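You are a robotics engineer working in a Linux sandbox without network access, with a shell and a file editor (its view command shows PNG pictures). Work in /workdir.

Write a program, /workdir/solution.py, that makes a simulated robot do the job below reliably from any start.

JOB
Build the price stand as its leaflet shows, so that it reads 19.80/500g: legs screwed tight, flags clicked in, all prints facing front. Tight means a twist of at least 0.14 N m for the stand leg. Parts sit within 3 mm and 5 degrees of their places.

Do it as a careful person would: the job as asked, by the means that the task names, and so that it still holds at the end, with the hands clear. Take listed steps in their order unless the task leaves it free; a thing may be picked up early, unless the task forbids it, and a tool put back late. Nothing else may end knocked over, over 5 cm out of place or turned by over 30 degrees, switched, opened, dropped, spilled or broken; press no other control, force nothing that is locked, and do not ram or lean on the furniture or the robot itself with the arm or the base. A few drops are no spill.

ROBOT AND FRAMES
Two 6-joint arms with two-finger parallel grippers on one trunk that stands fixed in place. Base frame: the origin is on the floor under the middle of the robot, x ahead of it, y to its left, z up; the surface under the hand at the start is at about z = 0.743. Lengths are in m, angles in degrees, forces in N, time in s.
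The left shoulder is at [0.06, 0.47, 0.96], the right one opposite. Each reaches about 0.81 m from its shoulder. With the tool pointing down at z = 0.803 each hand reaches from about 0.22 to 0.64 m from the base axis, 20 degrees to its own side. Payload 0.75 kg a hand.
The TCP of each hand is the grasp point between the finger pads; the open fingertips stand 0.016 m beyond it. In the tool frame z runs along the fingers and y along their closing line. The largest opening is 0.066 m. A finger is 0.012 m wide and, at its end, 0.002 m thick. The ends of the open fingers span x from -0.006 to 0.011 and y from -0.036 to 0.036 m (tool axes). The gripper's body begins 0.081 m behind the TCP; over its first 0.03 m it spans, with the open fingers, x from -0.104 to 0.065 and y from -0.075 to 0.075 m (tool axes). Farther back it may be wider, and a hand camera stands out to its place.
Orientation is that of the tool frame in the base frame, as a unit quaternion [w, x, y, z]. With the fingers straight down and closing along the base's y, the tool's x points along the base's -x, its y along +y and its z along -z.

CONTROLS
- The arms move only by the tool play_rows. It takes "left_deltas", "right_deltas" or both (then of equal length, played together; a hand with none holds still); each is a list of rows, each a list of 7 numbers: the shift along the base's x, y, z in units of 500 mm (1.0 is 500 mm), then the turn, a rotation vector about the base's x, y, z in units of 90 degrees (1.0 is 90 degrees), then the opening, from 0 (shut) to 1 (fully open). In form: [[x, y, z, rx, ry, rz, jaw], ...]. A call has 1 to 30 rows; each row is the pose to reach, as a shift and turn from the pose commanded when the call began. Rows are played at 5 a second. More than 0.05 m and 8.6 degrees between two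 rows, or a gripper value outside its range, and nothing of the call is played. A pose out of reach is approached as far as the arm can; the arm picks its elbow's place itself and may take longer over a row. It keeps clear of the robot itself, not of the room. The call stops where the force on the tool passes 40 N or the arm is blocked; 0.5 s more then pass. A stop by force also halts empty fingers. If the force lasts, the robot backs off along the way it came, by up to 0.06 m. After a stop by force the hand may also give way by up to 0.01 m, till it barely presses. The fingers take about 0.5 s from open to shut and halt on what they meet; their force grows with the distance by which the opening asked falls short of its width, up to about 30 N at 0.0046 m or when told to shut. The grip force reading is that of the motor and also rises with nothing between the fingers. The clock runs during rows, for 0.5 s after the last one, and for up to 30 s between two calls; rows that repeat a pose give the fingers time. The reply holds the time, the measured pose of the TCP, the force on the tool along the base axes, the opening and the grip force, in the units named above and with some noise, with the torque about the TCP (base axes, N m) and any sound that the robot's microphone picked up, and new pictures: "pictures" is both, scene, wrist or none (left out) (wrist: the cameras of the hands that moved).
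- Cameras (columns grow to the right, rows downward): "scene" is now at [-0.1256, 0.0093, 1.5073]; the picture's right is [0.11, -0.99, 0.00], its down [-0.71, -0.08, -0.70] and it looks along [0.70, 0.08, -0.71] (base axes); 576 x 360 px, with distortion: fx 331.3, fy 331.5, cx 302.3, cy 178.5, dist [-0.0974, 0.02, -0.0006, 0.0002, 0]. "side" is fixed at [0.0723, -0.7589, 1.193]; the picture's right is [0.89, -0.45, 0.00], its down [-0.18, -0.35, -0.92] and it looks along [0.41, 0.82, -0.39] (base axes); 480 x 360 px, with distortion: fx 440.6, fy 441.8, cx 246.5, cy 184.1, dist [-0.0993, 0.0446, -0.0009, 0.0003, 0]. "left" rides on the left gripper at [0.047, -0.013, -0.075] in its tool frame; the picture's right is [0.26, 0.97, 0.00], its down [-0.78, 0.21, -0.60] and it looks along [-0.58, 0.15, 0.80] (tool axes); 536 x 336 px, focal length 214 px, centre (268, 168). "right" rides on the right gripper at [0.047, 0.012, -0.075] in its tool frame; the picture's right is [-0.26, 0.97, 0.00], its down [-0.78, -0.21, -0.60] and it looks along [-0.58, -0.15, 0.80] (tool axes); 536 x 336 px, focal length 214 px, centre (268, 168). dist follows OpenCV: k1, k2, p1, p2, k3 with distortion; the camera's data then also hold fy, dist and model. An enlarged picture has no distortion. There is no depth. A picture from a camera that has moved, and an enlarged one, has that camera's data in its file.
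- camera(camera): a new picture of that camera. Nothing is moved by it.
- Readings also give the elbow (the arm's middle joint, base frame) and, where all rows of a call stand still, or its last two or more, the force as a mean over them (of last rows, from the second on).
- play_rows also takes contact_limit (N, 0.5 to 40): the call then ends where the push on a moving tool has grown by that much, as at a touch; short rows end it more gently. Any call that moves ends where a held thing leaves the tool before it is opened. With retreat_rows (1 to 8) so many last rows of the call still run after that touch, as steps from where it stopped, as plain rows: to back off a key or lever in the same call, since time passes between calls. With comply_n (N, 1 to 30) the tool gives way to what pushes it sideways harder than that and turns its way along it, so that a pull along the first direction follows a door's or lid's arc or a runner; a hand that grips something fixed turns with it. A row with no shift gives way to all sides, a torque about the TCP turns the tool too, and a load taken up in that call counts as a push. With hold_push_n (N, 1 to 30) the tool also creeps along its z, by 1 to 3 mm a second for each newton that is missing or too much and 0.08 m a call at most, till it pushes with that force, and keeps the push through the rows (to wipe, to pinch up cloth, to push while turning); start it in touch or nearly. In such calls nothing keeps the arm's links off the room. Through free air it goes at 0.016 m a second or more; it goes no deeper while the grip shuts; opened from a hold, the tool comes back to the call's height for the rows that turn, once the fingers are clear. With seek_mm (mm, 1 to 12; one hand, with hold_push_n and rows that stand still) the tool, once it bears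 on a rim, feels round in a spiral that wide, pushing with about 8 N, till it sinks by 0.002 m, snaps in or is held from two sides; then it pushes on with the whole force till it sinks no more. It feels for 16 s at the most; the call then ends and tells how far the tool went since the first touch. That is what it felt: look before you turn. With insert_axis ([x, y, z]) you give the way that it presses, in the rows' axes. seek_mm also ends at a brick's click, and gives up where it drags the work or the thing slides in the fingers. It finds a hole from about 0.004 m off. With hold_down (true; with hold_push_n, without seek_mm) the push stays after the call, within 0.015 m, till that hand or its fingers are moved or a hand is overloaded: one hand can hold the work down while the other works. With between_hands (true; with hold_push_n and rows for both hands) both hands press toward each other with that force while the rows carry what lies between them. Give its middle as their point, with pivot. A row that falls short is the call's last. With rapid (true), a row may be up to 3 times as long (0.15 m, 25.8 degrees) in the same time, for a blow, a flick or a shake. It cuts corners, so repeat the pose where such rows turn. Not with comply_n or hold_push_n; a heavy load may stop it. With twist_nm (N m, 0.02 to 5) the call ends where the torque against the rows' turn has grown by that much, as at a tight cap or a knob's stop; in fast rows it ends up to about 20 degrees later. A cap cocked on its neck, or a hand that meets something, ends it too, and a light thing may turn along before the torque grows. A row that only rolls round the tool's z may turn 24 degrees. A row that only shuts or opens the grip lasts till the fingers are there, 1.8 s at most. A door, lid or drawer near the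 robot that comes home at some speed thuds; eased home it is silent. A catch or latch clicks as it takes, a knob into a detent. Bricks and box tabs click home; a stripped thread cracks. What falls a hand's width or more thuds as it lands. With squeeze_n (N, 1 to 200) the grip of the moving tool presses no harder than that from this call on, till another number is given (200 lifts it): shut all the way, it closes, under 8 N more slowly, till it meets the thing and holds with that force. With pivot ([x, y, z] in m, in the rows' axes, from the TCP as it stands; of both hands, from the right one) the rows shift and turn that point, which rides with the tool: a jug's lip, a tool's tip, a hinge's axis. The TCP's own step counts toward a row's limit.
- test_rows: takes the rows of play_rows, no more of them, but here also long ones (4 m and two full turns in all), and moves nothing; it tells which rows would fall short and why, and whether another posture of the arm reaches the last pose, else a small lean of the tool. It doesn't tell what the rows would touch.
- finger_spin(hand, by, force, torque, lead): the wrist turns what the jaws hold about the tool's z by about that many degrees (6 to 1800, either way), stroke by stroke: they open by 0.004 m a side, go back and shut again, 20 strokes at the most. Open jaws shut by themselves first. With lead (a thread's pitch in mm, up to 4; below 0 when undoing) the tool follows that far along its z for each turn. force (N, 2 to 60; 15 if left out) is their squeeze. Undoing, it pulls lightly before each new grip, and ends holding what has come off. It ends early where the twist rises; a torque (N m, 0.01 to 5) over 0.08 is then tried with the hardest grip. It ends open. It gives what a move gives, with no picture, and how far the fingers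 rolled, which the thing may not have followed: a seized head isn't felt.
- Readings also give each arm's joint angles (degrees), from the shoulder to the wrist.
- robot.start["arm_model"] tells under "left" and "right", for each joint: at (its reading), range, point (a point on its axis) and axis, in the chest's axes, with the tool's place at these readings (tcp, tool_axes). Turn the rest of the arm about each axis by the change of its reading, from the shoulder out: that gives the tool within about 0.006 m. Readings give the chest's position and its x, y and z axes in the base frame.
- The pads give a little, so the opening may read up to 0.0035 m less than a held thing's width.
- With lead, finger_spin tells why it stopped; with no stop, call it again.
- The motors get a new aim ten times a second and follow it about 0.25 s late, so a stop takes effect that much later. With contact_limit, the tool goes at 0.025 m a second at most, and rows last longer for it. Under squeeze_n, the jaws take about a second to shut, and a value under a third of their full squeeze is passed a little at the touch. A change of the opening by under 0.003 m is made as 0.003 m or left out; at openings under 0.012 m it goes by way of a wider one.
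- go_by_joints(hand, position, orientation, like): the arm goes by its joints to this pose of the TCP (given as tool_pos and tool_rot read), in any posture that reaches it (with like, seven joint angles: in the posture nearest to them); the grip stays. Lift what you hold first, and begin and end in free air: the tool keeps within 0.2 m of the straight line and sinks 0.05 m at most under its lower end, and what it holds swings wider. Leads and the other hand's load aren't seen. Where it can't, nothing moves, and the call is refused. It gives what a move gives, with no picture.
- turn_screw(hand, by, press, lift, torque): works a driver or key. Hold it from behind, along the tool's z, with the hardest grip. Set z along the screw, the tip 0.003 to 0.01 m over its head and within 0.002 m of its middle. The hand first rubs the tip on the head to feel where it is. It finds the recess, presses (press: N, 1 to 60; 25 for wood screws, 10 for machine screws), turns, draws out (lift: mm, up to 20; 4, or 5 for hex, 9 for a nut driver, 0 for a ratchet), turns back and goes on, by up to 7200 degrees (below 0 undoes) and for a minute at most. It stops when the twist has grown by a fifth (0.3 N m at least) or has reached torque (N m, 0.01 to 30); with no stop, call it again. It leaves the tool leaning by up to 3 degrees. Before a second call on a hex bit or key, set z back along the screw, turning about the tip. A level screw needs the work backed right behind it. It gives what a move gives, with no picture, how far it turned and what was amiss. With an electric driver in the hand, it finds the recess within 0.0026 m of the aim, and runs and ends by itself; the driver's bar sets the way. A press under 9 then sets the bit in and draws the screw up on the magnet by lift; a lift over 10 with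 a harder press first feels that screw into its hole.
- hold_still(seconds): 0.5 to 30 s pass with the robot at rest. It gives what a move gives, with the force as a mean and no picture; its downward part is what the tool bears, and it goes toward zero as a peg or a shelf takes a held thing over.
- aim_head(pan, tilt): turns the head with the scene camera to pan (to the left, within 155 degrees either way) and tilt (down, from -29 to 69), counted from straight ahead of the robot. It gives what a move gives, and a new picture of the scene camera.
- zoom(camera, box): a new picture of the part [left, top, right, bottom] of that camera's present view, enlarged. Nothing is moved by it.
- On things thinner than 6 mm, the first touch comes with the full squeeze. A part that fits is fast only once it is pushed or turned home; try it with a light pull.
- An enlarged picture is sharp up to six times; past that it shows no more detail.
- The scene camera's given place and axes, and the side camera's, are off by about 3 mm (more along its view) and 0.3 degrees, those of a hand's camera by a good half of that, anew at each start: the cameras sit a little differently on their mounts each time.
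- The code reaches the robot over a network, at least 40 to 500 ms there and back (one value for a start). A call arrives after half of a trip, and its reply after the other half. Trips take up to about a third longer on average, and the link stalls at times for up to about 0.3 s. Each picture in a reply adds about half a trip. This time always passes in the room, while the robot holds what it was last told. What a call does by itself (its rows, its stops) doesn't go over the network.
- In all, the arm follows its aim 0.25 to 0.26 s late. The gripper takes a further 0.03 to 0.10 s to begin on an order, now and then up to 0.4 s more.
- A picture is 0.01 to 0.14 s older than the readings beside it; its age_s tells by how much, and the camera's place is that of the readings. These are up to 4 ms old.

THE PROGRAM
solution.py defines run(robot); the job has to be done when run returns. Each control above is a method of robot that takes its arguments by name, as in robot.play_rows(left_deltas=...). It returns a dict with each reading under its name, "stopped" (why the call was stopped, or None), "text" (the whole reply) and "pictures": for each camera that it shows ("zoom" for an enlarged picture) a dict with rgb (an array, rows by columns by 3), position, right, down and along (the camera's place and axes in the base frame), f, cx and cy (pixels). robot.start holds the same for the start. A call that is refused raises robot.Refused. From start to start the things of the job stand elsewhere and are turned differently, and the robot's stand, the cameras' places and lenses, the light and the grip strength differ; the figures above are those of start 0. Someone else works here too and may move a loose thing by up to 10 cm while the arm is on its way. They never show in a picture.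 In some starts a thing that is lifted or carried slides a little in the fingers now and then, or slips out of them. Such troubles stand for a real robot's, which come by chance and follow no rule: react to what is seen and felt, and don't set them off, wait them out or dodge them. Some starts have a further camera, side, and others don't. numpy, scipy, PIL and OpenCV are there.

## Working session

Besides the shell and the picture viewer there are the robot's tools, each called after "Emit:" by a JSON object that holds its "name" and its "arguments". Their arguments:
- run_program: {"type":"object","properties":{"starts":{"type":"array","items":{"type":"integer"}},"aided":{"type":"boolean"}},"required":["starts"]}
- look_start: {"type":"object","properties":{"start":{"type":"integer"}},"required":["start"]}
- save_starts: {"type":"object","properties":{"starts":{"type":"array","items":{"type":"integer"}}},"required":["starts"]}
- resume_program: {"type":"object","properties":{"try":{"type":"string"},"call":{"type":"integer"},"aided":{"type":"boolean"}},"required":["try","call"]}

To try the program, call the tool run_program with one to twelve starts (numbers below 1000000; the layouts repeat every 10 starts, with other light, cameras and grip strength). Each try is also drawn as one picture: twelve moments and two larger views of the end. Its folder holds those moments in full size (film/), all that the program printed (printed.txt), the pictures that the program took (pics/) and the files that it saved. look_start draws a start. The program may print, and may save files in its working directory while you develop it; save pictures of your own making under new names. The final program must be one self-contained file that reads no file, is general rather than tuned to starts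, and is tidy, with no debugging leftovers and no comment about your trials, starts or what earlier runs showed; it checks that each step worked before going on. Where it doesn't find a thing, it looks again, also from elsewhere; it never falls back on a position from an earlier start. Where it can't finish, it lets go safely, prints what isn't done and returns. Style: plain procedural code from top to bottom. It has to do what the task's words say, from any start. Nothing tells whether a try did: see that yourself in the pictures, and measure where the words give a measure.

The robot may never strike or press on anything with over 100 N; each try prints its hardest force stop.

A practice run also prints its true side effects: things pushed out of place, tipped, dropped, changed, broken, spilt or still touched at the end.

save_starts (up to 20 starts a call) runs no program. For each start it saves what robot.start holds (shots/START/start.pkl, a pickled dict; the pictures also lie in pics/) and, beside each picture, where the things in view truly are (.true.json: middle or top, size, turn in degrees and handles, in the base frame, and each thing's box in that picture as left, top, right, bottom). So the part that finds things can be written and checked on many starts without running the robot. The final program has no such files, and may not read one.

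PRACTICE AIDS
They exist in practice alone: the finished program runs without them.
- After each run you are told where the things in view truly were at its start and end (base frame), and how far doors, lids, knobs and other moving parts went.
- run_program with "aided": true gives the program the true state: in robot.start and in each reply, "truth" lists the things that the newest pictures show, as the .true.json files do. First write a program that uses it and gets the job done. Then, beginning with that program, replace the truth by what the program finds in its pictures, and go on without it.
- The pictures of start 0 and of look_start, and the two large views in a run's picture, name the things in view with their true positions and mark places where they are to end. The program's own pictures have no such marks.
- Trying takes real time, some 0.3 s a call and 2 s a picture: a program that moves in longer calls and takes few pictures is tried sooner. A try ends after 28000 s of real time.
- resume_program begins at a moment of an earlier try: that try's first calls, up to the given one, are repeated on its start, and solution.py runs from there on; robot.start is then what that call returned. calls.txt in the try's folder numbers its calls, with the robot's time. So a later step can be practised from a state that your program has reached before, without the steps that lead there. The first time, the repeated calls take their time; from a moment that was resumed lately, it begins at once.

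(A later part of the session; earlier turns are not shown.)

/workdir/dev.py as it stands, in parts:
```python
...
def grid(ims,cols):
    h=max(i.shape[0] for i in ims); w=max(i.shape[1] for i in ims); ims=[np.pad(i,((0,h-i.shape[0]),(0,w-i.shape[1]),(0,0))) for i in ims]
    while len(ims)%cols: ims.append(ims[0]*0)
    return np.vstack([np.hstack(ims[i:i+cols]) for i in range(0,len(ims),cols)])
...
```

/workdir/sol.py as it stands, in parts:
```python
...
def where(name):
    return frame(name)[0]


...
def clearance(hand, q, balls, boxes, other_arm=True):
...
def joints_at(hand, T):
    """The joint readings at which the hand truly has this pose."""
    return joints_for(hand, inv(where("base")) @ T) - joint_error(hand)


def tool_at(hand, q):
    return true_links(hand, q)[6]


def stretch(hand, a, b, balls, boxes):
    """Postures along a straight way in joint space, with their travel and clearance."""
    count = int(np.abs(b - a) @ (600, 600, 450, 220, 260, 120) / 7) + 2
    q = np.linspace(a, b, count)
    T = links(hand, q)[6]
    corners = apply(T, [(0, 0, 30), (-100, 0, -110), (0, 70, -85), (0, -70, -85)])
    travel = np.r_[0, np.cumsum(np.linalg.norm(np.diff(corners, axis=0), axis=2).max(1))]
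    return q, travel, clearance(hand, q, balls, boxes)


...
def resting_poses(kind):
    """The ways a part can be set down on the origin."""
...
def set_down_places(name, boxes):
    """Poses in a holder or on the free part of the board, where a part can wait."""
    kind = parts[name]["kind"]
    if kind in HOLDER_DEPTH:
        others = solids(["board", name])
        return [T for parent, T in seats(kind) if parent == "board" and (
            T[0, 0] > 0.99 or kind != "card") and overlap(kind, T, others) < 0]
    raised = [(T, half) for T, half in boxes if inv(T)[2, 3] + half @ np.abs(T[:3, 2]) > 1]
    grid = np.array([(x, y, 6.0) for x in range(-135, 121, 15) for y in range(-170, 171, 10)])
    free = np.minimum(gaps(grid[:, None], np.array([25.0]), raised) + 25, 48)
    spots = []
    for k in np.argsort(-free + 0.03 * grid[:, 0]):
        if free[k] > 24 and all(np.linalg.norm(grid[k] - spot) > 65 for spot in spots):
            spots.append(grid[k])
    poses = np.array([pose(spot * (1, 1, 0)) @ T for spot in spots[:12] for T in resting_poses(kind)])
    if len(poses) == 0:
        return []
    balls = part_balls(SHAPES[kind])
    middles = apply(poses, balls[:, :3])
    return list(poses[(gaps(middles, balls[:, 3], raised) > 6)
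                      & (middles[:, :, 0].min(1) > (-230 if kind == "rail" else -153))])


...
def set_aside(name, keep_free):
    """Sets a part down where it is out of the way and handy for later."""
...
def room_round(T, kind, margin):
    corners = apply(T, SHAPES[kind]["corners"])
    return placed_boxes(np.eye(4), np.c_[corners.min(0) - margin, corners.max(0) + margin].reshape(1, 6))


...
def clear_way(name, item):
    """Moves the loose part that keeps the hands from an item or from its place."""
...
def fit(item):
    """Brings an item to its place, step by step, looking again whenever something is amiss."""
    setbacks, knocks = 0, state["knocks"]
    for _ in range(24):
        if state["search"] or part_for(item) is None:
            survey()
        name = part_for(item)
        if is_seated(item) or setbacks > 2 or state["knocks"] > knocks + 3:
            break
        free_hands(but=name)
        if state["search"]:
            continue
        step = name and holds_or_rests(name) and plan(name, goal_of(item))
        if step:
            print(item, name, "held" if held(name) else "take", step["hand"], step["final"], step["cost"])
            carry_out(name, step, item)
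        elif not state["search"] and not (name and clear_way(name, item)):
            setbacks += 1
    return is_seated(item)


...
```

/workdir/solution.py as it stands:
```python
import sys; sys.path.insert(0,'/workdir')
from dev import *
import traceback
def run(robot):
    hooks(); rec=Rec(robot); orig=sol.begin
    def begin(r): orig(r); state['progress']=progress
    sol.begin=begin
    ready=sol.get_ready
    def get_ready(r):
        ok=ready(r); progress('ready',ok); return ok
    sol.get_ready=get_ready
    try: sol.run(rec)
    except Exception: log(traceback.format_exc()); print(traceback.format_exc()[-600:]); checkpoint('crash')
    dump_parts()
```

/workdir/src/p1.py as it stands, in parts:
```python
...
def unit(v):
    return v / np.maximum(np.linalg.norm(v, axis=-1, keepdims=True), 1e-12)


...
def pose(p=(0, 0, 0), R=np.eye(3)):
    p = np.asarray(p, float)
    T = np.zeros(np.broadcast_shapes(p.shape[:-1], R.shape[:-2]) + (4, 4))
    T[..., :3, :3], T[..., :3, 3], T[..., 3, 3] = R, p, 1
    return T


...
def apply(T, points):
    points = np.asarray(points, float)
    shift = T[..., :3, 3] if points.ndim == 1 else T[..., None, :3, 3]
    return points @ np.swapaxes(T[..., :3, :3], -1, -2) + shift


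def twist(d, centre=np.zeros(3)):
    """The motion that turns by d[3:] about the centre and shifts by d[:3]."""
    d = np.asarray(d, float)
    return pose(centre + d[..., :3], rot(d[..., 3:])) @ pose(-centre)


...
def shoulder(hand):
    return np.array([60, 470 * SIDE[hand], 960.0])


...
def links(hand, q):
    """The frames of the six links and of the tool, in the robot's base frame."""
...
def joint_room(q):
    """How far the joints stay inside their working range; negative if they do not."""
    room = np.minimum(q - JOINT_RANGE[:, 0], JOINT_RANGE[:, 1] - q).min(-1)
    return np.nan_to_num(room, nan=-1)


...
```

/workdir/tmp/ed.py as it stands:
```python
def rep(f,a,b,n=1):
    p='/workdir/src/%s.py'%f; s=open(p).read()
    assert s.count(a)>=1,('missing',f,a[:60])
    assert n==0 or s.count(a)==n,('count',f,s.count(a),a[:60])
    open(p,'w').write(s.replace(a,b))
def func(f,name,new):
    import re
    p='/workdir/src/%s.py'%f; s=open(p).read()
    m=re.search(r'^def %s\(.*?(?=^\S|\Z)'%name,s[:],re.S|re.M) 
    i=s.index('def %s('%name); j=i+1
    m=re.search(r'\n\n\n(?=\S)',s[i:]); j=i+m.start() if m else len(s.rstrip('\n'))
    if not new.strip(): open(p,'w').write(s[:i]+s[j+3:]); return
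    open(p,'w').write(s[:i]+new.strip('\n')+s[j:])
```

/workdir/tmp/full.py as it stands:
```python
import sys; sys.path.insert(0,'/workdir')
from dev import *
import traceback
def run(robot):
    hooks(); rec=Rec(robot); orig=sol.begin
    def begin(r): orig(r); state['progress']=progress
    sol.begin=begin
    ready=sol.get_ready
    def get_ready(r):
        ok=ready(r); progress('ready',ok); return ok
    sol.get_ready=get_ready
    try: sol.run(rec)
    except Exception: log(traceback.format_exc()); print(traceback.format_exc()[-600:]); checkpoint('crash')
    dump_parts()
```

```bash
cd /workdir && grep -A400 "fit rail" tmp/w/38/log.txt | head -50 | cut -c1-220; echo; grep -A400 "fit zero" tmp/w/36/log.txt | head -40 | cut -c1-220
```

```text
# 51 t=178 fit rail
## 51 t=178 plan rail [-24.1   0.1  62.2  -0.1   0.3  -0.1]
## 51 plan -> None cpu 0
## 51 t=178 clear_way rail rail
### 51 t=178 plan rail [-24.1   0.1  62.2  -0.1   0.3  -0.1] [card]
### 51 plan -> None cpu 0
### 51 t=178 plan rail [-24.1   0.1  62.2  -0.1   0.3  -0.1] [star]
### 51 plan -> None cpu 0
### 51 t=178 plan rail [-24.1   0.1  62.2  -0.1   0.3  -0.1] [round]
### 51 plan -> None cpu 0
### 51 t=178 plan rail [-24.1   0.1  62.2  -0.1   0.3  -0.1] [tile30 2]
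### 51 plan -> {hand=left tool=[  73.9   10.9   32.   111.8 -102.7   49. ] width=38 cost=22.61 target=[ -60. -150.    0.   -0.   -0.  -90.] final=False} cpu 0
### 51 t=178 set_aside tile30 2 [[[-77.   29.  -16.6   0.    0.    0. ] [ 57.57 185.42  52.18]] [[ 24.   -0.1 -79.2   0.    0.    0. ] [ 54.38 185.08  52.45]]]
#### 51 t=178 plan tile30 2 [-33.3  34.2 109.9  -0.1   0.3  -0.1]
#### 51 plan -> {hand=right tool=[-137.7 -140.    59.9    0.   160.    -0. ] width=10.00 cost=40.16 target=[-135. -140.   28.    0.    0.   90.] final=False} cpu 2
#### 51 t=178 grip tile30 2 {hand=right tool=[-137.7 -140.    59.9    0.   160.    -0. ] width=10.00 cost=40.16 target=[-135. -140.   28.    0.    0.   90.] final=False}
  move 52 right 26 miss [ 0. -0.  0.] open 19.0  
  move 53 right 5 miss [-0. -0. -0.] open 19.0  
  move 54 right 3 miss [-0. -0.  0.] open 19.0  
#### 54 grip -> True cpu 0
  move 55 right 6 miss [-0. -0.  0.] open 9.0 [-135. -140.   63.    0.   -0.   90.] inhand [   8.4    0.    30.9 -116.4 -116.4   20.5] 
#### 55 t=193 plan tile30 2 [-33.3  34.2 109.9  -0.1   0.3  -0.1]
#### 55 plan -> {hand=right tool=[-137.6 -140.    95.    -0.   160.     0. ] width=10.00 cost=41.58 target=[-135. -140.   28.    0.    0.   90.] final=False} cpu 1
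#### 55 t=193 put tile30 2 board [-135. -140.   28.    0.    0.   90.] 0
  move 56 right 1 miss [ 0. -0. -0.] open 9.0 [-135. -140.   48.   -0.    0.   90.] inhand [   8.4    0.    30.9 -116.4 -116.4   20.5] 
  move 57 right 3 miss [0. 0. 0.] open 9.0 [-135. -140.   31.   -0.    0.   90.] inhand [   8.4    0.    30.9 -116.4 -116.4   20.5] 
  move 58 right 3 miss [0. 0. 0.] open 9.0 [-135. -140.   25.   -0.    0.   90.] inhand [   8.4    0.    30.9 -116.4 -116.4   20.5] 
  move 60 right 6 miss [-0. -0.  0.] open 19.0  
#### 60 put -> True cpu 0
### 60 set_aside -> True cpu 3
## 60 clear_way -> True cpu 3
## 60 t=203 plan rail [-24.1   0.1  62.2  -0.1   0.3  -0.1]
## 60 plan -> None cpu 0
## 60 t=203 clear_way rail rail
### 60 t=203 plan rail [-24.1   0.1  62.2  -0.1   0.3  -0.1] [card]
### 60 plan -> None cpu 0
### 60 t=203 plan rail [-24.1   0.1  62.2  -0.1   0.3  -0.1] [star]
### 60 plan -> None cpu 0
### 60 t=203 plan rail [-24.1   0.1  62.2  -0.1   0.3  -0.1] [round]
### 60 plan -> None cpu 0
### 60 t=203 plan rail [-24.1   0.1  62.2  -0.1   0.3  -0.1] [tile30 2]
### 60 plan -> {hand=left tool=[  73.9   10.9   32.   111.8 -102.7   49. ] width=38 cost=22.61 target=[ -60. -150.    0.   -0.   -0.  -90.] final=False} cpu 0
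### 60 t=203 set_aside tile30 2 [[[-77.   29.  -16.6   0.    0.    0. ] [ 57.57 185.42  52.18]] [[ 24.   -0.1 -79.2   0.    0.    0. ] [ 54.38 185.08  52.45]]]
#### 60 t=203 plan tile30 2 [-33.3  34.2 109.9  -0.1   0.3  -0.1]
#### 60 plan -> {hand=right tool=[-137.7 -140.    59.9    0.   160.    -0. ] width=10.00 cost=40.16 target=[-135. -140.   28.    0.    0.   90.] final=False} cpu 1
#### 60 t=203 grip tile30 2 {hand=right tool=[-137.7 -140.    59.9    0.   160.    -0. ] width=10.00 cost=40.16 target=[-135. -140.   28.    0.    0.   90.] final=False}
  move 61 right 1 miss [0. 0. 0.] open 19.0  
  move 62 right 5 miss [0. 0. 0.] open 19.0  
  move 63 right 3 miss [-0.  0.  0.] open 19.0  
#### 63 grip -> True cpu 0

# 103 t=318 fit zero
## 103 t=318 plan tile30 7 [-33.7 -54.1 110.3   0.    0.4  -0. ]
## 103 plan -> {hand=right tool=[ 173.6 -319.6   10.   179.5    7.7    1. ] width=56.00 cost=19.56 target=[  60.  -130.     5.    69.3  -69.3   69.3] final=False} cpu 5
>> 103 zero tile30 7 take right False 19.56
## 103 t=318 grip tile30 7 {hand=right tool=[ 173.6 -319.6   10.   179.5    7.7    1. ] width=56.00 cost=19.56 target=[  60.  -130.     5.    69.3  -69.3   69.3] final=False}
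  move 104 left 14 miss [-0.  0.  0.] open 19.0  
  TRAVEL FAILED right [ 173.1 -319.4   55.   179.5    7.7    1. ]
## 104 grip -> False cpu 0
## 104 t=323 plan tile30 7 [-33.7 -54.1 110.3   0.    0.4  -0. ]
## 104 plan -> {hand=right tool=[ 173.6 -319.6   10.   179.5    7.7    1. ] width=56.00 cost=23.56 target=[  60.  -130.     5.    69.3  -69.3   69.3] final=False} cpu 5
>> 104 zero tile30 7 take right False 23.56
## 104 t=323 grip tile30 7 {hand=right tool=[ 173.6 -319.6   10.   179.5    7.7    1. ] width=56.00 cost=23.56 target=[  60.  -130.     5.    69.3  -69.3   69.3] final=False}
  move 105 right 39 miss [0. 0. 0.] open 65.0  
  move 106 right 5 miss [-0.  0.  0.] open 65.0  
  move 107 right 3 miss [ 0. -0.  0.] open 65.0  
## 107 grip -> True cpu 0
  move 108 right 6 miss [0. 0. 0.] open 55.0 [ 176.1 -319.5   29.    72.3  -67.1   73.5] inhand [  2.2   0.   16.  -69.3  69.3  69.3] 
## 108 t=340 plan tile30 7 [-33.7 -54.1 110.3   0.    0.4  -0. ]
## 108 plan -> {hand=right tool=[ 173.6 -319.6   45.   179.5    7.7    1. ] width=56.00 cost=15.28 target=[  60.  -130.     5.    69.3  -69.3   69.3] final=False} cpu 5
>> 108 zero tile30 7 held right False 15.28
## 108 t=340 put tile30 7 board [  60.  -130.     5.    69.3  -69.3   69.3] 0
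  TRAVEL FAILED right [  57.8 -130.    41.   180.    -0.    -0. ]
## 108 put -> False cpu 0
## 108 t=340 plan tile30 7 [-33.7 -54.1 110.3   0.    0.4  -0. ]
## 108 plan -> {hand=right tool=[ 173.6 -319.6   45.   179.5    7.7    1. ] width=56.00 cost=21.28 target=[  60.  -130.     5.    69.3  -69.3   69.3] final=False} cpu 5
>> 108 zero tile30 7 held right False 21.28
## 108 t=340 put tile30 7 board [  60.  -130.     5.    69.3  -69.3   69.3] 0
  TRAVEL FAILED right [  57.8 -130.    41.   180.    -0.    -0. ]
## 108 put -> False cpu 0
## 108 t=340 plan tile30 7 [-33.7 -54.1 110.3   0.    0.4  -0. ]
## 108 plan -> {hand=right tool=[ 173.6 -319.6   45.   179.5    7.7    1. ] width=56.00 cost=27.28 target=[  60.  -130.     5.    69.3  -69.3   69.3] final=False} cpu 5
>> 108 zero tile30 7 held right False 27.28
## 108 t=340 put tile30 7 board [  60.  -130.     5.    69.3  -69.3   69.3] 0
  TRAVEL FAILED right [  57.8 -130.    41.   180.    -0.    -0. ]
## 108 put -> False cpu 0
## 108 t=340 plan tile30 7 [-33.7 -54.1 110.3   0.    0.4  -0. ]
## 108 plan -> {hand=right tool=[ 173.6 -319.6   45.   179.5    7.7    1. ] width=56.00 cost=33.28 target=[  60.  -130.     5.    69.3  -69.3   69.3] final=False} cpu 6
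>> 108 zero tile30 7 held right False 33.28
## 108 t=340 put tile30 7 board [  60.  -130.     5.    69.3  -69.3   69.3] 0
  TRAVEL FAILED right [  57.8 -130.    41.   180.    -0.    -0. ]
```

```bash
cd /workdir/tmp && cat > e.py <<'EOF'
from ed import *
func('p3','route','''
def postures_near(hand, q, count, spread):
    """Random postures that hold the hand higher and nearer to its shoulder."""
    T = tool_at(hand, q)
    inward = unit((apply(where("base"), shoulder(hand)) - T[:3, 3]) * (1, 1, 0))
    shifts = rng.uniform(15, 230 / (1 + 2 * spread), (count, 1)) * (
        EZ + inward * rng.uniform(0, 1, (count, 1)) ** 2
        + rng.normal(0, 0.25 + spread, (count, 3)) * (1, 1, 0.3))
    leans = rng.normal(0, 8 * DEG * spread, (count, 3))
    postures = joints_at(hand, twist(np.c_[shifts, leans], T[:3, 3]) @ T)
    return postures[joint_room(postures) > -3 * DEG]


def route(hand, goal, balls, boxes):
    """A free way to a posture as a list of stretches, or None. Ways branch out from both ends
    till they can be joined; the room that they must keep grows with the distance from the ends."""
    def free(a, b, first, last):
        q, travel, room = stretch(hand, a, b, balls, boxes)
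        need = np.minimum(first + 0.1 * travel, last + 0.1 * (travel[-1] - travel))
        return (q, room, travel[-1]) if (room >= np.minimum(need, margin)).all() else None

    ends = np.array([arms[hand]["q"], goal])
    trees = [[dict(q=q, need=room - 1.5, ways=[], length=0)]
             for q, room in zip(ends, clearance(hand, ends, balls, boxes))]
    for count, spread, margin in ((0, 0, 14), (12, 0, 14), (40, 0, 14), (60, 1, 12), (60, 1, 9),
                                  (60, 0.5, 6)):
        for tree in trees:
            highest = sorted(tree, key=lambda node: -tool_at(hand, node["q"])[2, 3])
            stems = tree[:1] + highest[:3] * bool(spread)
            for stem in stems:
                for q in postures_near(hand, stem["q"], count // len(stems), spread):
                    way = free(stem["q"], q, stem["need"], 30)
                    if way:
                        tree.append(dict(q=q, need=stem["need"] + 0.1 * way[2],
                                         ways=stem["ways"] + [way], length=stem["length"] + way[2]))
        pairs = sorted(((a, b) for a in trees[0] for b in trees[1]),
                       key=lambda pair: pair[0]["length"] + pair[1]["length"])
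        for a, b in pairs[::1 + len(pairs) // 60]:
            across = free(a["q"], b["q"], a["need"], b["need"])
            if across:
                back = [(q[::-1], room[::-1]) for q, room, _ in b["ways"][::-1]]
                return [way[:2] for way in a["ways"] + [across]] + back
    return None
''')
rep('p3','''    T = links(hand, q)[6]
    corners = apply(T, [(0, 0, 30), (-100, 0, -110), (0, 70, -85), (0, -70, -85)])
    travel = np.r_[0, np.cumsum(np.linalg.norm(np.diff(corners, axis=0), axis=2).max(1))]''','''    tips = apply(links(hand, q)[6], [(0, 0, 30), (-100, 0, -110), (0, 70, -85), (0, -70, -85)])
    travel = np.r_[0, np.cumsum(np.linalg.norm(np.diff(tips, axis=0), axis=2).max(1))]''')
rep('p3','''    count = int(np.abs(b - a) @ (600, 600, 450, 220, 260, 120) / 7) + 2''','''    span = np.linalg.norm(balls[:, :2], axis=1).max()
    count = int(np.abs(b - a) @ (600, 600, 450, 220, 260, span) / 7) + 2''')
rep('p4','''    spots = []
    for k in np.argsort(-free + 0.03 * grid[:, 0]):
        if free[k] > 24 and all(np.linalg.norm(grid[k] - spot) > 65 for spot in spots):
            spots.append(grid[k])
    poses = np.array([pose(spot * (1, 1, 0)) @ T for spot in spots[:12] for T in resting_poses(kind)])
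''','''    spots, (count, spacing) = [], (200, 14) if kind == "rail" else (12, 65)
    for k in np.argsort(-free + 0.03 * grid[:, 0]):
        if free[k] > 24 and all(np.linalg.norm(grid[k] - spot) > spacing for spot in spots):
            spots.append(grid[k])
    poses = np.array([pose(spot * (1, 1, 0)) @ T for spot in spots[:count] for T in resting_poses(kind)])
''')
rep('p4','''                      & (middles[:, :, 0].min(1) > (-230 if kind == "rail" else -153))])''','''                      & (middles[:, :, 0].min(1) > -153)])''')
rep('p7','''            kind = parts[name]["kind"]
            return set_aside(other, room_round(where(name), kind, 35) + room_round(goal, kind, 35))''','''            return set_aside(other, [box for T in (where(name), step["target"], goal)
                                     for box in room_round(T, parts[name]["kind"], 35)])''')
rep('p7','''        elif not state["search"] and not (name and clear_way(name, item)):
            setbacks += 1''','''        elif not state["search"]:
            setbacks += 0.5 if name and clear_way(name, item) else 1''')
EOF
python3 e.py; cd ..;  ./py tmp/logic.py 36 38; grep -A400 "fit rail" tmp/w/38/log.txt | grep -v move | head -24 | cut -c1-220
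```

```text
36 l leftl r right r rail r r yuan l one l nine r point l eight r r r zero l weigh r card l star r round l r click 28s
38 l l leftl r right r l l rail r l yuan l one l nine r l point l eight r r r zero l weigh l card l star r round l r click 37s
# 51 t=177 fit rail
## 51 t=177 plan rail [-24.1   0.1  62.2  -0.1   0.3  -0.1]
## 51 plan -> {hand=left tool=[ 73.1 -24.8  35.5  97.5 108.6 -10.5] width=38 cost=9.72 target=[ 45. 140.   0.  -0.  -0. -90.] final=False} cpu 0
>> 51 rail rail take left False 9.72
## 51 t=177 grip rail {hand=left tool=[ 73.1 -24.8  35.5  97.5 108.6 -10.5] width=38 cost=9.72 target=[ 45. 140.   0.  -0.  -0. -90.] final=False}
## 55 grip -> True cpu 0
## 56 t=195 plan rail [-24.1   0.1  62.2  -0.1   0.3  -0.1]
## 56 plan -> {hand=left tool=[ 73.2 -24.8  70.5  97.5 108.6 -10.5] width=38 cost=7.27 target=[ 45. 140.   0.  -0.  -0. -90.] final=False} cpu 0
>> 56 rail rail held left False 7.27
## 56 t=195 put rail board [ 45. 140.   0.  -0.  -0. -90.] 0
## 61 put -> True cpu 2
## 61 t=210 plan rail [-24.1   0.1  62.2  -0.1   0.3  -0.1]
## 61 plan -> {hand=left tool=[  47.2  140.    37.    -0.  -180.    -0. ] width=38 cost=0.58 target=[-24.1   0.1  62.2  -0.1   0.3  -0.1] final=True} cpu 0
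>> 61 rail rail take left True 0.58
## 61 t=210 grip rail {hand=left tool=[  47.2  140.    37.    -0.  -180.    -0. ] width=38 cost=0.58 target=[-24.1   0.1  62.2  -0.1   0.3  -0.1] final=True}
## 64 grip -> True cpu 0
## 65 t=220 plan rail [-24.1   0.1  62.2  -0.1   0.3  -0.1]
## 65 plan -> {hand=left tool=[ 47.3 140.   72.    0.  180.   -0. ] width=38 cost=3.40 target=[-24.1   0.1  62.2  -0.1   0.3  -0.1] final=True} cpu 0
>> 65 rail rail held left True 3.40
## 65 t=220 put rail foot [ 0.  0. 62.  0.  0.  0.] 13.00
## 71 put -> True cpu 0
# 71 fit -> True cpu 3
PROGRESS rail True
# 71 t=237 fit yuan
```

```bash
cd /workdir && (./py tmp/logic.py 30 31 32 33 > tmp/l1.txt 2>&1 &) ; sleep 1; export OMP_NUM_THREADS=1 OPENBLAS_NUM_THREADS=1 PYTHONPATH=/workdir; python3 tmp/logic.py 34 35 37 39; sleep 20; cat tmp/l1.txt; cat tmp/mon.sh
```

```text
while true; do date; ps -eo pcpu,rss,etime,cmd --sort=-pcpu | head -7 | cut -c1-150; sleep 120; doneTraceback (most recent call last):
  File "/workdir/tmp/logic.py", line 2, in <module>
    from dev import *
  File "/workdir/dev.py", line 4, in <module>
    import numpy as np, cv2
ModuleNotFoundError: No module named 'cv2'
```

```bash
cd /workdir && sleep 30; cat tmp/l1.txt | tail -1; ./py tmp/d7.py 30 | tail -2 | cut -c1-250; cp tmp/full.py solution.py; (nohup bash tmp/mon.sh > tmp/mon.log 2>&1 &)
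```

```text
32 l l leftl r right l rail r yuan l one r r nine r point l l eight r zero l weigh l card l star r round l r click 17s
30 [('yuan', 0, 0), ('one', 0, 0), ('nine', 0, 1), ('point', 0, 0), ('eight', 0, 0), ('zero', 1, 1), ('weight', 0, 0), ('three', 0, 1), ('five', 0, 1), ('seven', 0, 1)] 37s
[ 3.12 -1.52 -3.83] [array([ 0.81,  0.25,  0.52, -1.37, -2.15, -3.02]), array([ 0.76,  0.41,  0.23, -2.54, -0.95,  1.18])]
```

Emit:
{"name": "run_program", "arguments": {"starts": [109,102,107,100]}}

```text
start 109: the program ran to its end; ended at 1144 s after 802 calls; force stops 2, the hardest at 40 N; side effects: none; picture: runs/020_start109/film.png
truly, at the start (base frame, m): tile rail middle [0.535, 0.09, 0.768], turned -90.0 degrees; yuan tile middle [0.307, -0.115, 0.779], turned 69.0 degrees; number one tile middle [0.455, 0.262, 0.779], turned 42.0 degrees; number nine tile middle [0.298, -0.036, 0.779], turned 128.0 degrees; point tile middle [0.571, -0.135, 0.78], turned -90.0 degrees; number eight tile middle [0.535, 0.269, 0.779], turned 121.0 degrees; number zero tile middle [0.302, -0.159, 0.779], turned -99.0 degrees; weight tile middle [0.455, 0.315, 0.78], turned -90.0 degrees; red name card middle [0.595, 0.09, 0.814], turned -90.0 degrees; stand leg middle [0.354, 0.252, 0.762], turned -87.0 degrees; stand leg middle [0.378, -0.076, 0.764], turned 22.0 degrees; orange star flag middle [0.33, 0.15, 0.832], turned -90.0 degrees; green round flag middle [0.33, 0.03, 0.831], turned -90.0 degrees; number five tile middle [0.339, -0.135, 0.78], turned -90.0 degrees; clear divider middle [0.39, -0.26, 0.79], turned 0.0 degrees; stand foot middle [0.43, 0.09, 0.763], turned -90.0 degrees
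truly, at the end (base frame, m): tile rail middle [0.425, 0.089, 0.83], turned -92.0 degrees; yuan tile middle [0.419, 0.191, 0.861], turned -92.0 degrees; number one tile middle [0.418, 0.157, 0.861], turned -92.0 degrees; number nine tile middle [0.416, 0.123, 0.861], turned -92.0 degrees; point tile middle [0.416, 0.096, 0.861], turned -91.0 degrees; number eight tile middle [0.415, 0.069, 0.861], turned -92.0 degrees; number zero tile middle [0.414, 0.035, 0.861], turned -92.0 degrees; weight tile middle [0.413, -0.006, 0.861], turned -92.0 degrees; red name card middle [0.439, 0.088, 0.895], turned -92.0 degrees; stand leg middle [0.427, 0.169, 0.795], turned 139.0 degrees; stand leg middle [0.422, 0.009, 0.795], turned -111.0 degrees; orange star flag middle [0.429, 0.225, 0.913], turned -92.0 degrees; green round flag middle [0.421, -0.047, 0.911], turned -93.0 degrees; purple price tag middle [0.335, -0.45, 0.768], turned -90.0 degrees; clear divider middle [0.39, -0.374, 0.79], turned 0.0 degrees; clear divider middle [0.39, -0.336, 0.79], turned 0.0 degrees

start 102: the program ran to its end; ended at 1285 s after 998 calls; force stops 0; side effects: none; picture: runs/020_start102/film.png
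truly, at the start (base frame, m): tile rail middle [0.535, 0.04, 0.768], turned -90.0 degrees; yuan tile middle [0.403, -0.245, 0.771], turned 63.0 degrees; number one tile middle [0.583, 0.203, 0.779], turned -119.0 degrees; number nine tile middle [0.417, -0.125, 0.779], turned -20.0 degrees; point tile middle [0.571, -0.185, 0.78], turned -90.0 degrees; number eight tile middle [0.279, -0.034, 0.768], turned 90.0 degrees; number zero tile middle [0.473, -0.24, 0.771], turned -164.0 degrees; weight tile middle [0.455, 0.265, 0.78], turned -90.0 degrees; red name card middle [0.595, 0.04, 0.814], turned -90.0 degrees; stand leg middle [0.329, 0.177, 0.762], turned -153.0 degrees; stand leg middle [0.344, -0.127, 0.762], turned -84.0 degrees; orange star flag middle [0.33, 0.1, 0.832], turned -90.0 degrees; green round flag middle [0.33, -0.02, 0.831], turned -90.0 degrees; stand foot middle [0.43, 0.04, 0.763], turned -90.0 degrees; number three tile middle [0.397, 0.265, 0.78], turned -90.0 degrees; parts board middle [0.455, 0.04, 0.756], turned -90.0 degrees
truly, at the end (base frame, m): tile rail middle [0.43, 0.04, 0.83], turned -91.0 degrees; yuan tile middle [0.423, 0.142, 0.861], turned -91.0 degrees; number one tile middle [0.422, 0.108, 0.861], turned -91.0 degrees; number nine tile middle [0.422, 0.074, 0.861], turned -91.0 degrees; point tile middle [0.421, 0.047, 0.861], turned -91.0 degrees; number eight tile middle [0.421, 0.02, 0.861], turned -91.0 degrees; number zero tile middle [0.42, -0.013, 0.861], turned -91.0 degrees; weight tile middle [0.419, -0.055, 0.861], turned -91.0 degrees; red name card middle [0.444, 0.039, 0.895], turned -91.0 degrees; stand leg middle [0.431, 0.12, 0.795], turned -19.0 degrees; stand leg middle [0.428, -0.04, 0.795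], turned -56.0 degrees; orange star flag middle [0.433, 0.176, 0.913], turned -91.0 degrees; green round flag middle [0.427, -0.096, 0.911], turned -91.0 degrees; clear divider middle [0.39, -0.424, 0.79], turned 0.0 degrees; clear divider middle [0.39, -0.386, 0.79], turned 0.0 degrees; purple price tag middle [0.335, -0.5, 0.768], turned -90.0 degrees

start 107: the program ran to its end; ended at 1439 s after 813 calls; force stops 0; side effects: none; picture: runs/020_start107/film.png
truly, at the start (base frame, m): tile rail middle [0.561, -0.051, 0.769], turned -91.0 degrees; yuan tile middle [0.475, -0.328, 0.771], turned 34.0 degrees; number one tile middle [0.612, 0.135, 0.78], turned 32.0 degrees; number nine tile middle [0.348, -0.069, 0.779], turned 88.0 degrees; point tile middle [0.621, -0.265, 0.781], turned -90.0 degrees; number eight tile middle [0.5, 0.132, 0.779], turned -10.0 degrees; number zero tile middle [0.588, -0.337, 0.771], turned 17.0 degrees; weight tile middle [0.505, 0.185, 0.78], turned -90.0 degrees; red name card middle [0.645, -0.04, 0.815], turned -90.0 degrees; stand leg middle [0.393, 0.122, 0.762], turned 94.0 degrees; stand leg middle [0.405, -0.195, 0.783], turned -90.0 degrees; orange star flag middle [0.38, 0.02, 0.833], turned -90.0 degrees; green round flag middle [0.38, -0.1, 0.831], turned -90.0 degrees; number five tile middle [0.389, -0.265, 0.78], turned -90.0 degrees; number three tile middle [0.447, 0.185, 0.78], turned -90.0 degrees; stand foot middle [0.48, -0.04, 0.763], turned -90.0 degrees
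truly, at the end (base frame, m): tile rail middle [0.479, -0.038, 0.83], turned -91.0 degrees; yuan tile middle [0.471, 0.063, 0.861], turned -91.0 degrees; number one tile middle [0.471, 0.029, 0.861], turned -91.0 degrees; number nine tile middle [0.47, -0.004, 0.861], turned -91.0 degrees; point tile middle [0.47, -0.031, 0.861], turned -91.0 degrees; number eight tile middle [0.47, -0.058, 0.861], turned -91.0 degrees; number zero tile middle [0.469, -0.092, 0.861], turned -91.0 degrees; weight tile middle [0.468, -0.133, 0.861], turned -91.0 degrees; red name card middle [0.493, -0.038, 0.895], turned -91.0 degrees; stand leg middle [0.48, 0.042, 0.795], turned 128.0 degrees; stand leg middle [0.478, -0.118, 0.795], turned 134.0 degrees; orange star flag middle [0.48, 0.098, 0.913], turned -92.0 degrees; green round flag middle [0.477, -0.174, 0.911], turned -91.0 degrees; clear divider middle [0.44, -0.448, 0.79], turned 0.0 degrees; clear divider middle [0.44, -0.41, 0.79], turned 0.0 degrees; clear divider middle [0.44, -0.486, 0.79], turned 0.0 degrees

start 100: the program ran to its end; ended at 674 s after 390 calls; force stops 0; side effects: price yuan is still touched; picture: runs/020_start100/film.png
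truly, at the start (base frame, m): tile rail middle [0.535, -0.01, 0.768], turned -90.0 degrees; yuan tile middle [0.656, -0.183, 0.748], turned -71.0 degrees; number one tile middle [0.309, -0.016, 0.779], turned 176.0 degrees; number nine tile middle [0.382, -0.298, 0.771], turned -136.0 degrees; point tile middle [0.571, -0.235, 0.78], turned -90.0 degrees; number eight tile middle [0.599, 0.136, 0.779], turned -174.0 degrees; number zero tile middle [0.625, -0.064, 0.771], turned -108.0 degrees; weight tile middle [0.455, 0.215, 0.78], turned -90.0 degrees; red name card middle [0.595, -0.01, 0.814], turned -90.0 degrees; stand leg middle [0.354, 0.127, 0.762], turned -173.0 degrees; stand leg middle [0.355, -0.165, 0.782], turned -90.0 degrees; orange star flag middle [0.33, 0.05, 0.832], turned -90.0 degrees; green round flag middle [0.33, -0.07, 0.831], turned -90.0 degrees; number five tile middle [0.339, -0.235, 0.78], turned -90.0 degrees; clear divider middle [0.39, -0.36, 0.79], turned 0.0 degrees; clear divider middle [0.39, -0.398, 0.79], turned 0.0 degrees
truly, at the end (base frame, m): tile rail middle [0.429, -0.01, 0.83], turned -91.0 degrees; yuan tile middle [0.25, -0.428, 1.084], turned -89.0 degrees; number one tile middle [0.309, -0.016, 0.779], turned 176.0 degrees; number nine tile middle [0.382, -0.298, 0.771], turned -136.0 degrees; point tile middle [0.571, -0.235, 0.78], turned -90.0 degrees; number eight tile middle [0.599, 0.136, 0.779], turned -174.0 degrees; number zero tile middle [0.625, -0.064, 0.771], turned -108.0 degrees; weight tile middle [0.455, 0.215, 0.78], turned -90.0 degrees; red name card middle [0.595, -0.01, 0.814], turned -90.0 degrees; stand leg middle [0.43, 0.07, 0.795], turned 65.0 degrees; stand leg middle [0.429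, -0.09, 0.795], turned 67.0 degrees; orange star flag middle [0.33, 0.05, 0.832], turned -90.0 degrees; green round flag middle [0.33, -0.07, 0.831], turned -90.0 degrees; clear divider middle [0.39, -0.436, 0.79], turned 0.0 degrees; clear divider middle [0.39, -0.398, 0.79], turned 0.0 degrees; clear divider middle [0.39, -0.474, 0.79], turned 0.0 degrees
```

View /workdir/runs/020_start109/film.png

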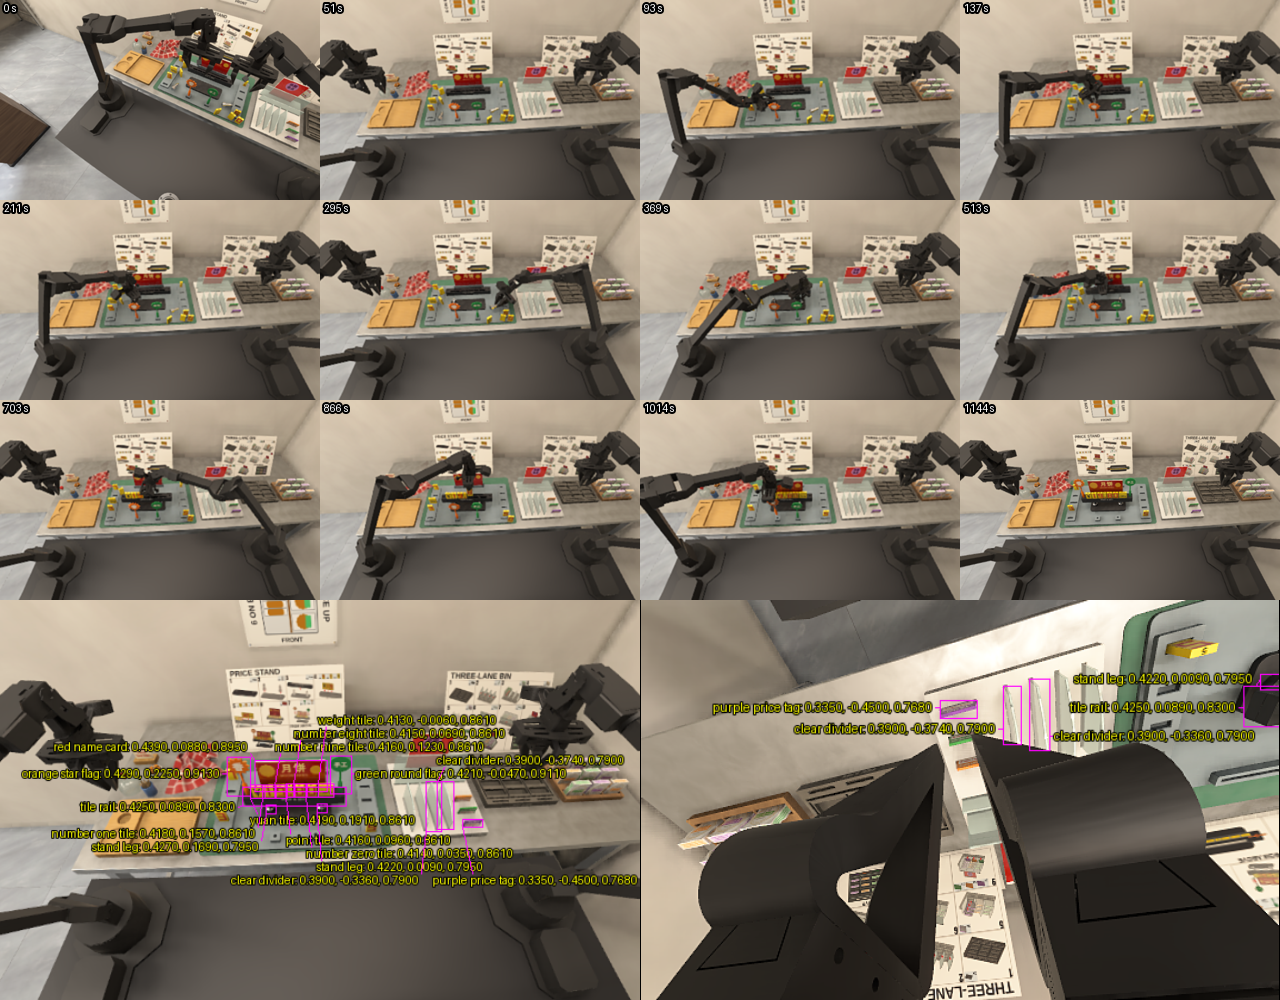

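```bash
cd /workdir; cat tmp/l1.txt | tail -1; grep -A3 "04:1[0-9]" tmp/mon.log | head -24 | cut -c1-130; for s in 109 102 107 100; do echo == $s; cat runs/020_start$s/printed.txt | tail -3; grep "PROGRESS" runs/020_start$s/log.txt | awk '{printf "%s %s %s %s| ", $2,$3,$4,$5}'; echo; grep "TEXT" runs/020_start$s/log.txt | cut -c9-120 | head -20; done
```

```text
33 l leftl r right r rail r r T? r r yuan l one r nine r point l l l l eight r r r r zero l weigh r card l star r round l r click 100s
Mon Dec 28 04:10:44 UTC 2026
%CPU   RSS     ELAPSED CMD
--
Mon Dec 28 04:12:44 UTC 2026
%CPU   RSS     ELAPSED CMD
--
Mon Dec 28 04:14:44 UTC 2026
%CPU   RSS     ELAPSED CMD
--
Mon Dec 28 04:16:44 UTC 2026
%CPU   RSS     ELAPSED CMD
--
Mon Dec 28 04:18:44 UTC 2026
%CPU   RSS     ELAPSED CMD
== 109
ready True 61.1 | left leg True 272.5| right leg True 499.1| rail True 563.0 | yuan True 610.4 | one True 663.1 | nine True 708.4 | point True 834.8 | eight True 880.6 | zero True 919.6 | weight True 958.9 | card True 994.7 | star True 1035.4 | round True 1081.8 | click True 1135.0 | 
139 stopped in row 3 (left hand): the torque grew by the amount asked; the commanded pose is now the measured on
266 stopped in row 10 (left hand): the torque grew by the amount asked; the commanded pose is now the measured o
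449 stops so far: 1, the hardest at 40 N
449 stopped in row 8 (right hand): the force on the tool passed its limit at 40 N (the readings are from after t
450 stops so far: 1, the hardest at 40 N
451 stops so far: 1, the hardest at 40 N
452 stops so far: 1, the hardest at 40 N
453 stops so far: 1, the hardest at 40 N
454 stops so far: 1, the hardest at 40 N
457 stops so far: 1, the hardest at 40 N
462 stops so far: 1, the hardest at 40 N
465 stops so far: 1, the hardest at 40 N
468 stops so far: 1, the hardest at 40 N
469 stops so far: 2, the hardest at 40 N
469 stopped in row 7 (right hand): the force on the tool passed its limit at 40 N (the readings are from after t
470 stops so far: 2, the hardest at 40 N
471 stops so far: 2, the hardest at 40 N
472 stops so far: 2, the hardest at 40 N
473 stops so far: 2, the hardest at 40 N
474 stops so far: 2, the hardest at 40 N
== 102
ready True 58.2 | left leg True 290.4| right leg True 581.1| rail True 619.9 | yuan True 660.7 | one True 701.5 | nine True 772.9 | point True 812.6 | eight True 916.0 | zero True 956.3 | weight True 995.3 | card True 1159.7 | star True 1189.0 | round True 1229.5 | click True 1276.2 | 
164 stopped in row 6 (left hand): the torque grew by the amount asked; the commanded pose is now the measured on
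269 stopped in row 5 (right hand): the torque grew by the amount asked; the commanded pose is now the measured o
289 stopped in row 3 (right hand): the torque grew by the amount asked; the commanded pose is now the measured o
309 stopped in row 3 (right hand): the torque grew by the amount asked; the commanded pose is now the measured o
329 stopped in row 3 (right hand): the torque grew by the amount asked; the commanded pose is now the measured o
349 stopped in row 3 (right hand): the torque grew by the amount asked; the commanded pose is now the measured o
985 heard: snap, snap
== 107
ready True 99.7 | left leg True 391.4| right leg True 680.7| rail True 723.6 | yuan True 778.8 | one True 832.7 | nine True 894.8 | point True 942.7 | eight True 1046.6 | zero True 1104.2 | weight True 1205.2 | card True 1253.0 | star True 1309.6 | round True 1362.5 | click True 1428.2 | 
175 stopped in row 15 (left hand): the torque grew by the amount asked; the commanded pose is now the measured o
188 stopped in row 3 (left hand): the torque grew by the amount asked; the commanded pose is now the measured on
323 stopped in row 4 (right hand): the torque grew by the amount asked; the commanded pose is now the measured o
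798 heard: snap
800 heard: snap
== 100
ready True 93.3 | left leg True 310.7| right leg True 498.2| rail True 530.8 | yuan False 639.5 | 
175 stopped in row 13 (left hand): the torque grew by the amount asked; the commanded pose is now the measured o
279 stopped in row 13 (right hand): the torque grew by the amount asked; the commanded pose is now the measured 
367 stopped in row 3 (right hand): the held thing left the tool; the commanded pose is now the measured one
```

```bash
cd /workdir && pkill -f mon.sh; grep -A40 "fit point" runs/020_start109/log.txt | grep -v "stops so far" | cut -c1-230 | head -42; for s in 109 102 107 100; do grep "stroke\|push" runs/020_start$s/log.txt | cut -c1-70; echo; done
```

```text
# 437 t=708 fit point
## 437 t=708 plan tile16 [-37.8   7.9 109.9   0.   -0.6  -1. ]
## 437 plan -> {hand=right tool=[ 113.1 -230.2   60.7 -102.   109.6   15.5] width=10.00 cost=5.16 target=[-37.8   7.9 109.9   0.   -0.6  -1. ] final=True} cpu 0
>> 437 point tile16 take right True 5.16
## 437 t=708 grip tile16 {hand=right tool=[ 113.1 -230.2   60.7 -102.   109.6   15.5] width=10.00 cost=5.16 target=[-37.8   7.9 109.9   0.   -0.6  -1. ] final=True}
  move 438 right 8 miss [ 2.5 -3.7  2.2] open 18.7  
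  look 440 scene board 0.93 rail 0.98 foot 0.96 card 0.99 round 0.91 leg_1 0.87 tile30_4 0.84 *tile16 0.82
  look 441 right board 0.67 *tile16 0.99
  move 442 right 6 miss [-1.  -0.2  0.7] open 18.7  
  look 443 scene board 0.91 rail 0.99 foot 0.76 card 0.99 round 0.90 leg_1 0.96 tile30_4 0.81 *tile16 0.80
  look 444 right board 0.66 *tile16 0.98
  move 445 right 3 miss [-1.  -0.3 -0.5] open 18.7  
  look 446 scene board 0.93 rail 0.97 foot 1.00 card 0.99 round 0.91 leg_1 0.86 tile30_4 0.91 *tile16 0.81
  look 447 right board 0.66 *tile16 0.99
## 448 grip -> True cpu 1
   TEXT 449 stopped in row 8 (right hand): the force on the tool passed its limit at 40 N (the readings are from after the stop); the commanded pose is now the measured one
  move 449 right 6 miss [ -5.8  -1.9 -34.3] open 9.0 [ 110.2 -227.4   29.4   -2.3   -7.7   -3.4] inhand [  11.3   -0.    29.6  110.4 -110.4  -29.6] stopped in row 8 (right hand): the force on the tool passed its limit at 40 N (the
  move 451 right 2 miss [-2.1 -0.7  0.8] open 9.4 [ 114.2 -225.4   29.8   -1.    -7.7   -5.8] inhand [  11.3   -0.    29.6  110.4 -110.4  -29.6] 
## 451 t=725 let_go tile16 board
  move 454 right 6 miss [-0.1  2.5  0.9] open 19.1  
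  look 455 scene board 0.67 rail 0.81 foot 1.00 card 0.99 round 0.93 leg_1 0.78 tile30_4 0.81 *tile16 0.98
  look 456 right board 0.64 *tile16 1.00
## 456 let_go -> None cpu 0
## 456 t=729 plan tile16 [-37.3   7.8 109.6   0.   -1.5  -2.2]
## 456 plan -> {hand=right tool=[ 113.1 -230.4   60.5 -100.1  112.3   17.4] width=10.00 cost=8.21 target=[-37.3   7.8 109.6   0.   -1.5  -2.2] final=True} cpu 0
>> 456 point tile16 take right True 8.21
## 456 t=729 grip tile16 {hand=right tool=[ 113.1 -230.4   60.5 -100.1  112.3   17.4] width=10.00 cost=8.21 target=[-37.3   7.8 109.6   0.   -1.5  -2.2] final=True}
  move 457 right 1 miss [ 0.5  0.6 -0.3] open 19.1  
  look 459 scene board 0.91 rail 0.97 foot 0.98 round 0.87 leg_1 0.93 tile30_6 0.92 *tile30_7 0.94
  look 460 scene board 0.84 rail 0.96 foot 1.00 card 0.99 round 0.88 leg_1 1.00 tile30_4 0.85 *tile16 0.98
  look 461 right board 0.67 *tile16 1.00
  move 462 right 5 miss [-0.6 -1.3 -1.5] open 19.1  
  look 463 scene board 0.86 rail 0.98 foot 0.87 card 1.00 round 0.92 leg_1 0.83 tile30_4 0.87 *tile16 0.97
>> 86 leg 0 stroke 32 33 16.40 17.11 0
>> 95 leg 0 stroke 32 33 16.40 16.28 0
>> 104 leg 0 stroke 32 33 16.40 15.58 0
>> 113 leg 0 stroke 32 33 16.40 14.78 0
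>> 122 leg 0 stroke 32 33 16.40 14.05 0
>> 131 leg 0 stroke 32 33 16.40 13.31 0
>> 143 leg 0 stroke 1 33 16.40 12.51 0.38
>> 195 leg 1 stroke 23 24 16.40 17.58 0
>> 204 leg 1 stroke 23 24 16.40 17.44 0
>> 213 leg 1 stroke 23 24 16.40 16.96 0
>> 222 leg 1 stroke 23 24 16.80 16.40 0
>> 231 leg 1 stroke 23 24 16.40 15.90 0
>> 240 leg 1 stroke 23 24 16.40 15.31 0
>> 249 leg 1 stroke 23 24 16.40 14.76 0
>> 258 leg 1 stroke 23 24 16.80 14.15 0
>> 276 leg 1 stroke 10 24 16.40 13.74 0.27
>> 782 push 6 1 [37.11 37.43]
>> 783 push 10 1 [35.17 37.00]
>> 784 push 14 1 [34.94 36.96]
>> 785 push 18 1 [34.86 36.84]
>> 786 push 22 1 [34.95 36.89]
>> 787 push 26 1 [34.74 36.89]
>> 788 push 30 1 [34.60 36.92]
>> 789 push 34 2 [33.92 36.92]

>> 111 leg 1 stroke 32 33 16.40 17.20 0
>> 120 leg 1 stroke 32 33 16.20 17.27 0
>> 129 leg 1 stroke 32 33 16.20 16.48 0
>> 138 leg 1 stroke 32 33 16.20 15.57 0
>> 147 leg 1 stroke 32 33 16.20 14.81 0
>> 156 leg 1 stroke 32 33 16.20 13.94 0
>> 171 leg 1 stroke 6 33 16.40 13.03 0.31
>> 216 leg 0 stroke 32 33 16.70 16.99 0
>> 225 leg 0 stroke 32 33 16.70 16.52 0
>> 234 leg 0 stroke 32 33 16.70 15.66 0
>> 243 leg 0 stroke 32 33 16.70 14.83 0
>> 252 leg 0 stroke 32 33 16.70 14.00 0
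>> 261 leg 0 stroke 32 33 16.70 13.18 0
>> 282 leg 0 stroke 6 33 16.70 12.38 0.22
>> 302 leg 0 stroke 4 33 16.40 12.26 0.20
>> 322 leg 0 stroke 3 33 16.70 12.23 0.19
>> 342 leg 0 stroke 3 33 16.50 12.18 0.16
>> 362 leg 0 stroke 3 33 16.70 12.10 0.23
>> 981 push 6 0 [38.08 37.01]
>> 982 push 10 0 [36.00 36.64]
>> 983 push 14 0 [33.81 36.48]
>> 984 push 18 0 [33.15 36.20]
>> 985 push 22 2 [32.35 35.17]

>> 97 leg 0 stroke 20 21 16.30 17.46 0
>> 105 leg 0 stroke 20 21 16.30 16.76 0
>> 114 leg 0 stroke 20 21 16.30 16.33 0
>> 123 leg 0 stroke 20 21 16.30 15.74 0
>> 132 leg 0 stroke 20 21 16.30 15.27 0
>> 141 leg 0 stroke 20 21 16.30 14.73 0
>> 149 leg 0 stroke 20 21 16.30 14.18 0
>> 158 leg 0 stroke 20 21 16.30 13.74 0
>> 167 leg 0 stroke 20 21 16.30 13.26 0
>> 179 leg 0 stroke 14 21 16.60 12.63 0.31
>> 195 leg 0 stroke 2 21 16.30 13.64 0.28
>> 270 leg 1 stroke 32 33 16.60 17.57 0
>> 279 leg 1 stroke 32 33 16.10 16.58 0
>> 288 leg 1 stroke 32 33 16.30 15.70 0
>> 297 leg 1 stroke 32 33 16.30 15.11 0
>> 306 leg 1 stroke 32 33 16.30 14.27 0
>> 315 leg 1 stroke 32 33 16.30 13.43 0
>> 333 leg 1 stroke 4 33 16.30 12.56 0.35
>> 795 push 6 0 [35.76 37.30]
>> 796 push 10 0 [35.48 35.19]
>> 797 push 14 0 [35.53 34.09]
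>> 798 push 18 1 [35.27 33.10]
>> 799 push 22 1 [34.71 33.05]
>> 800 push 26 2 [33.97 32.97]

>> 130 leg 0 stroke 32 33 16.30 17.09 0
>> 139 leg 0 stroke 32 33 16.30 17.02 0
>> 148 leg 0 stroke 32 33 16.50 16.26 0
>> 157 leg 0 stroke 32 33 16.30 15.41 0
>> 166 leg 0 stroke 32 33 16.50 14.66 0
>> 182 leg 0 stroke 32 33 16.50 13.86 0.28
>> 234 leg 1 stroke 32 33 16.50 17.04 0
>> 243 leg 1 stroke 32 33 16.50 16.30 0
>> 252 leg 1 stroke 32 33 16.50 15.60 0
>> 261 leg 1 stroke 32 33 16.50 14.73 0
>> 270 leg 1 stroke 32 33 16.50 14.02 0
>> 286 leg 1 stroke 32 33 16.50 13.20 0.28
```

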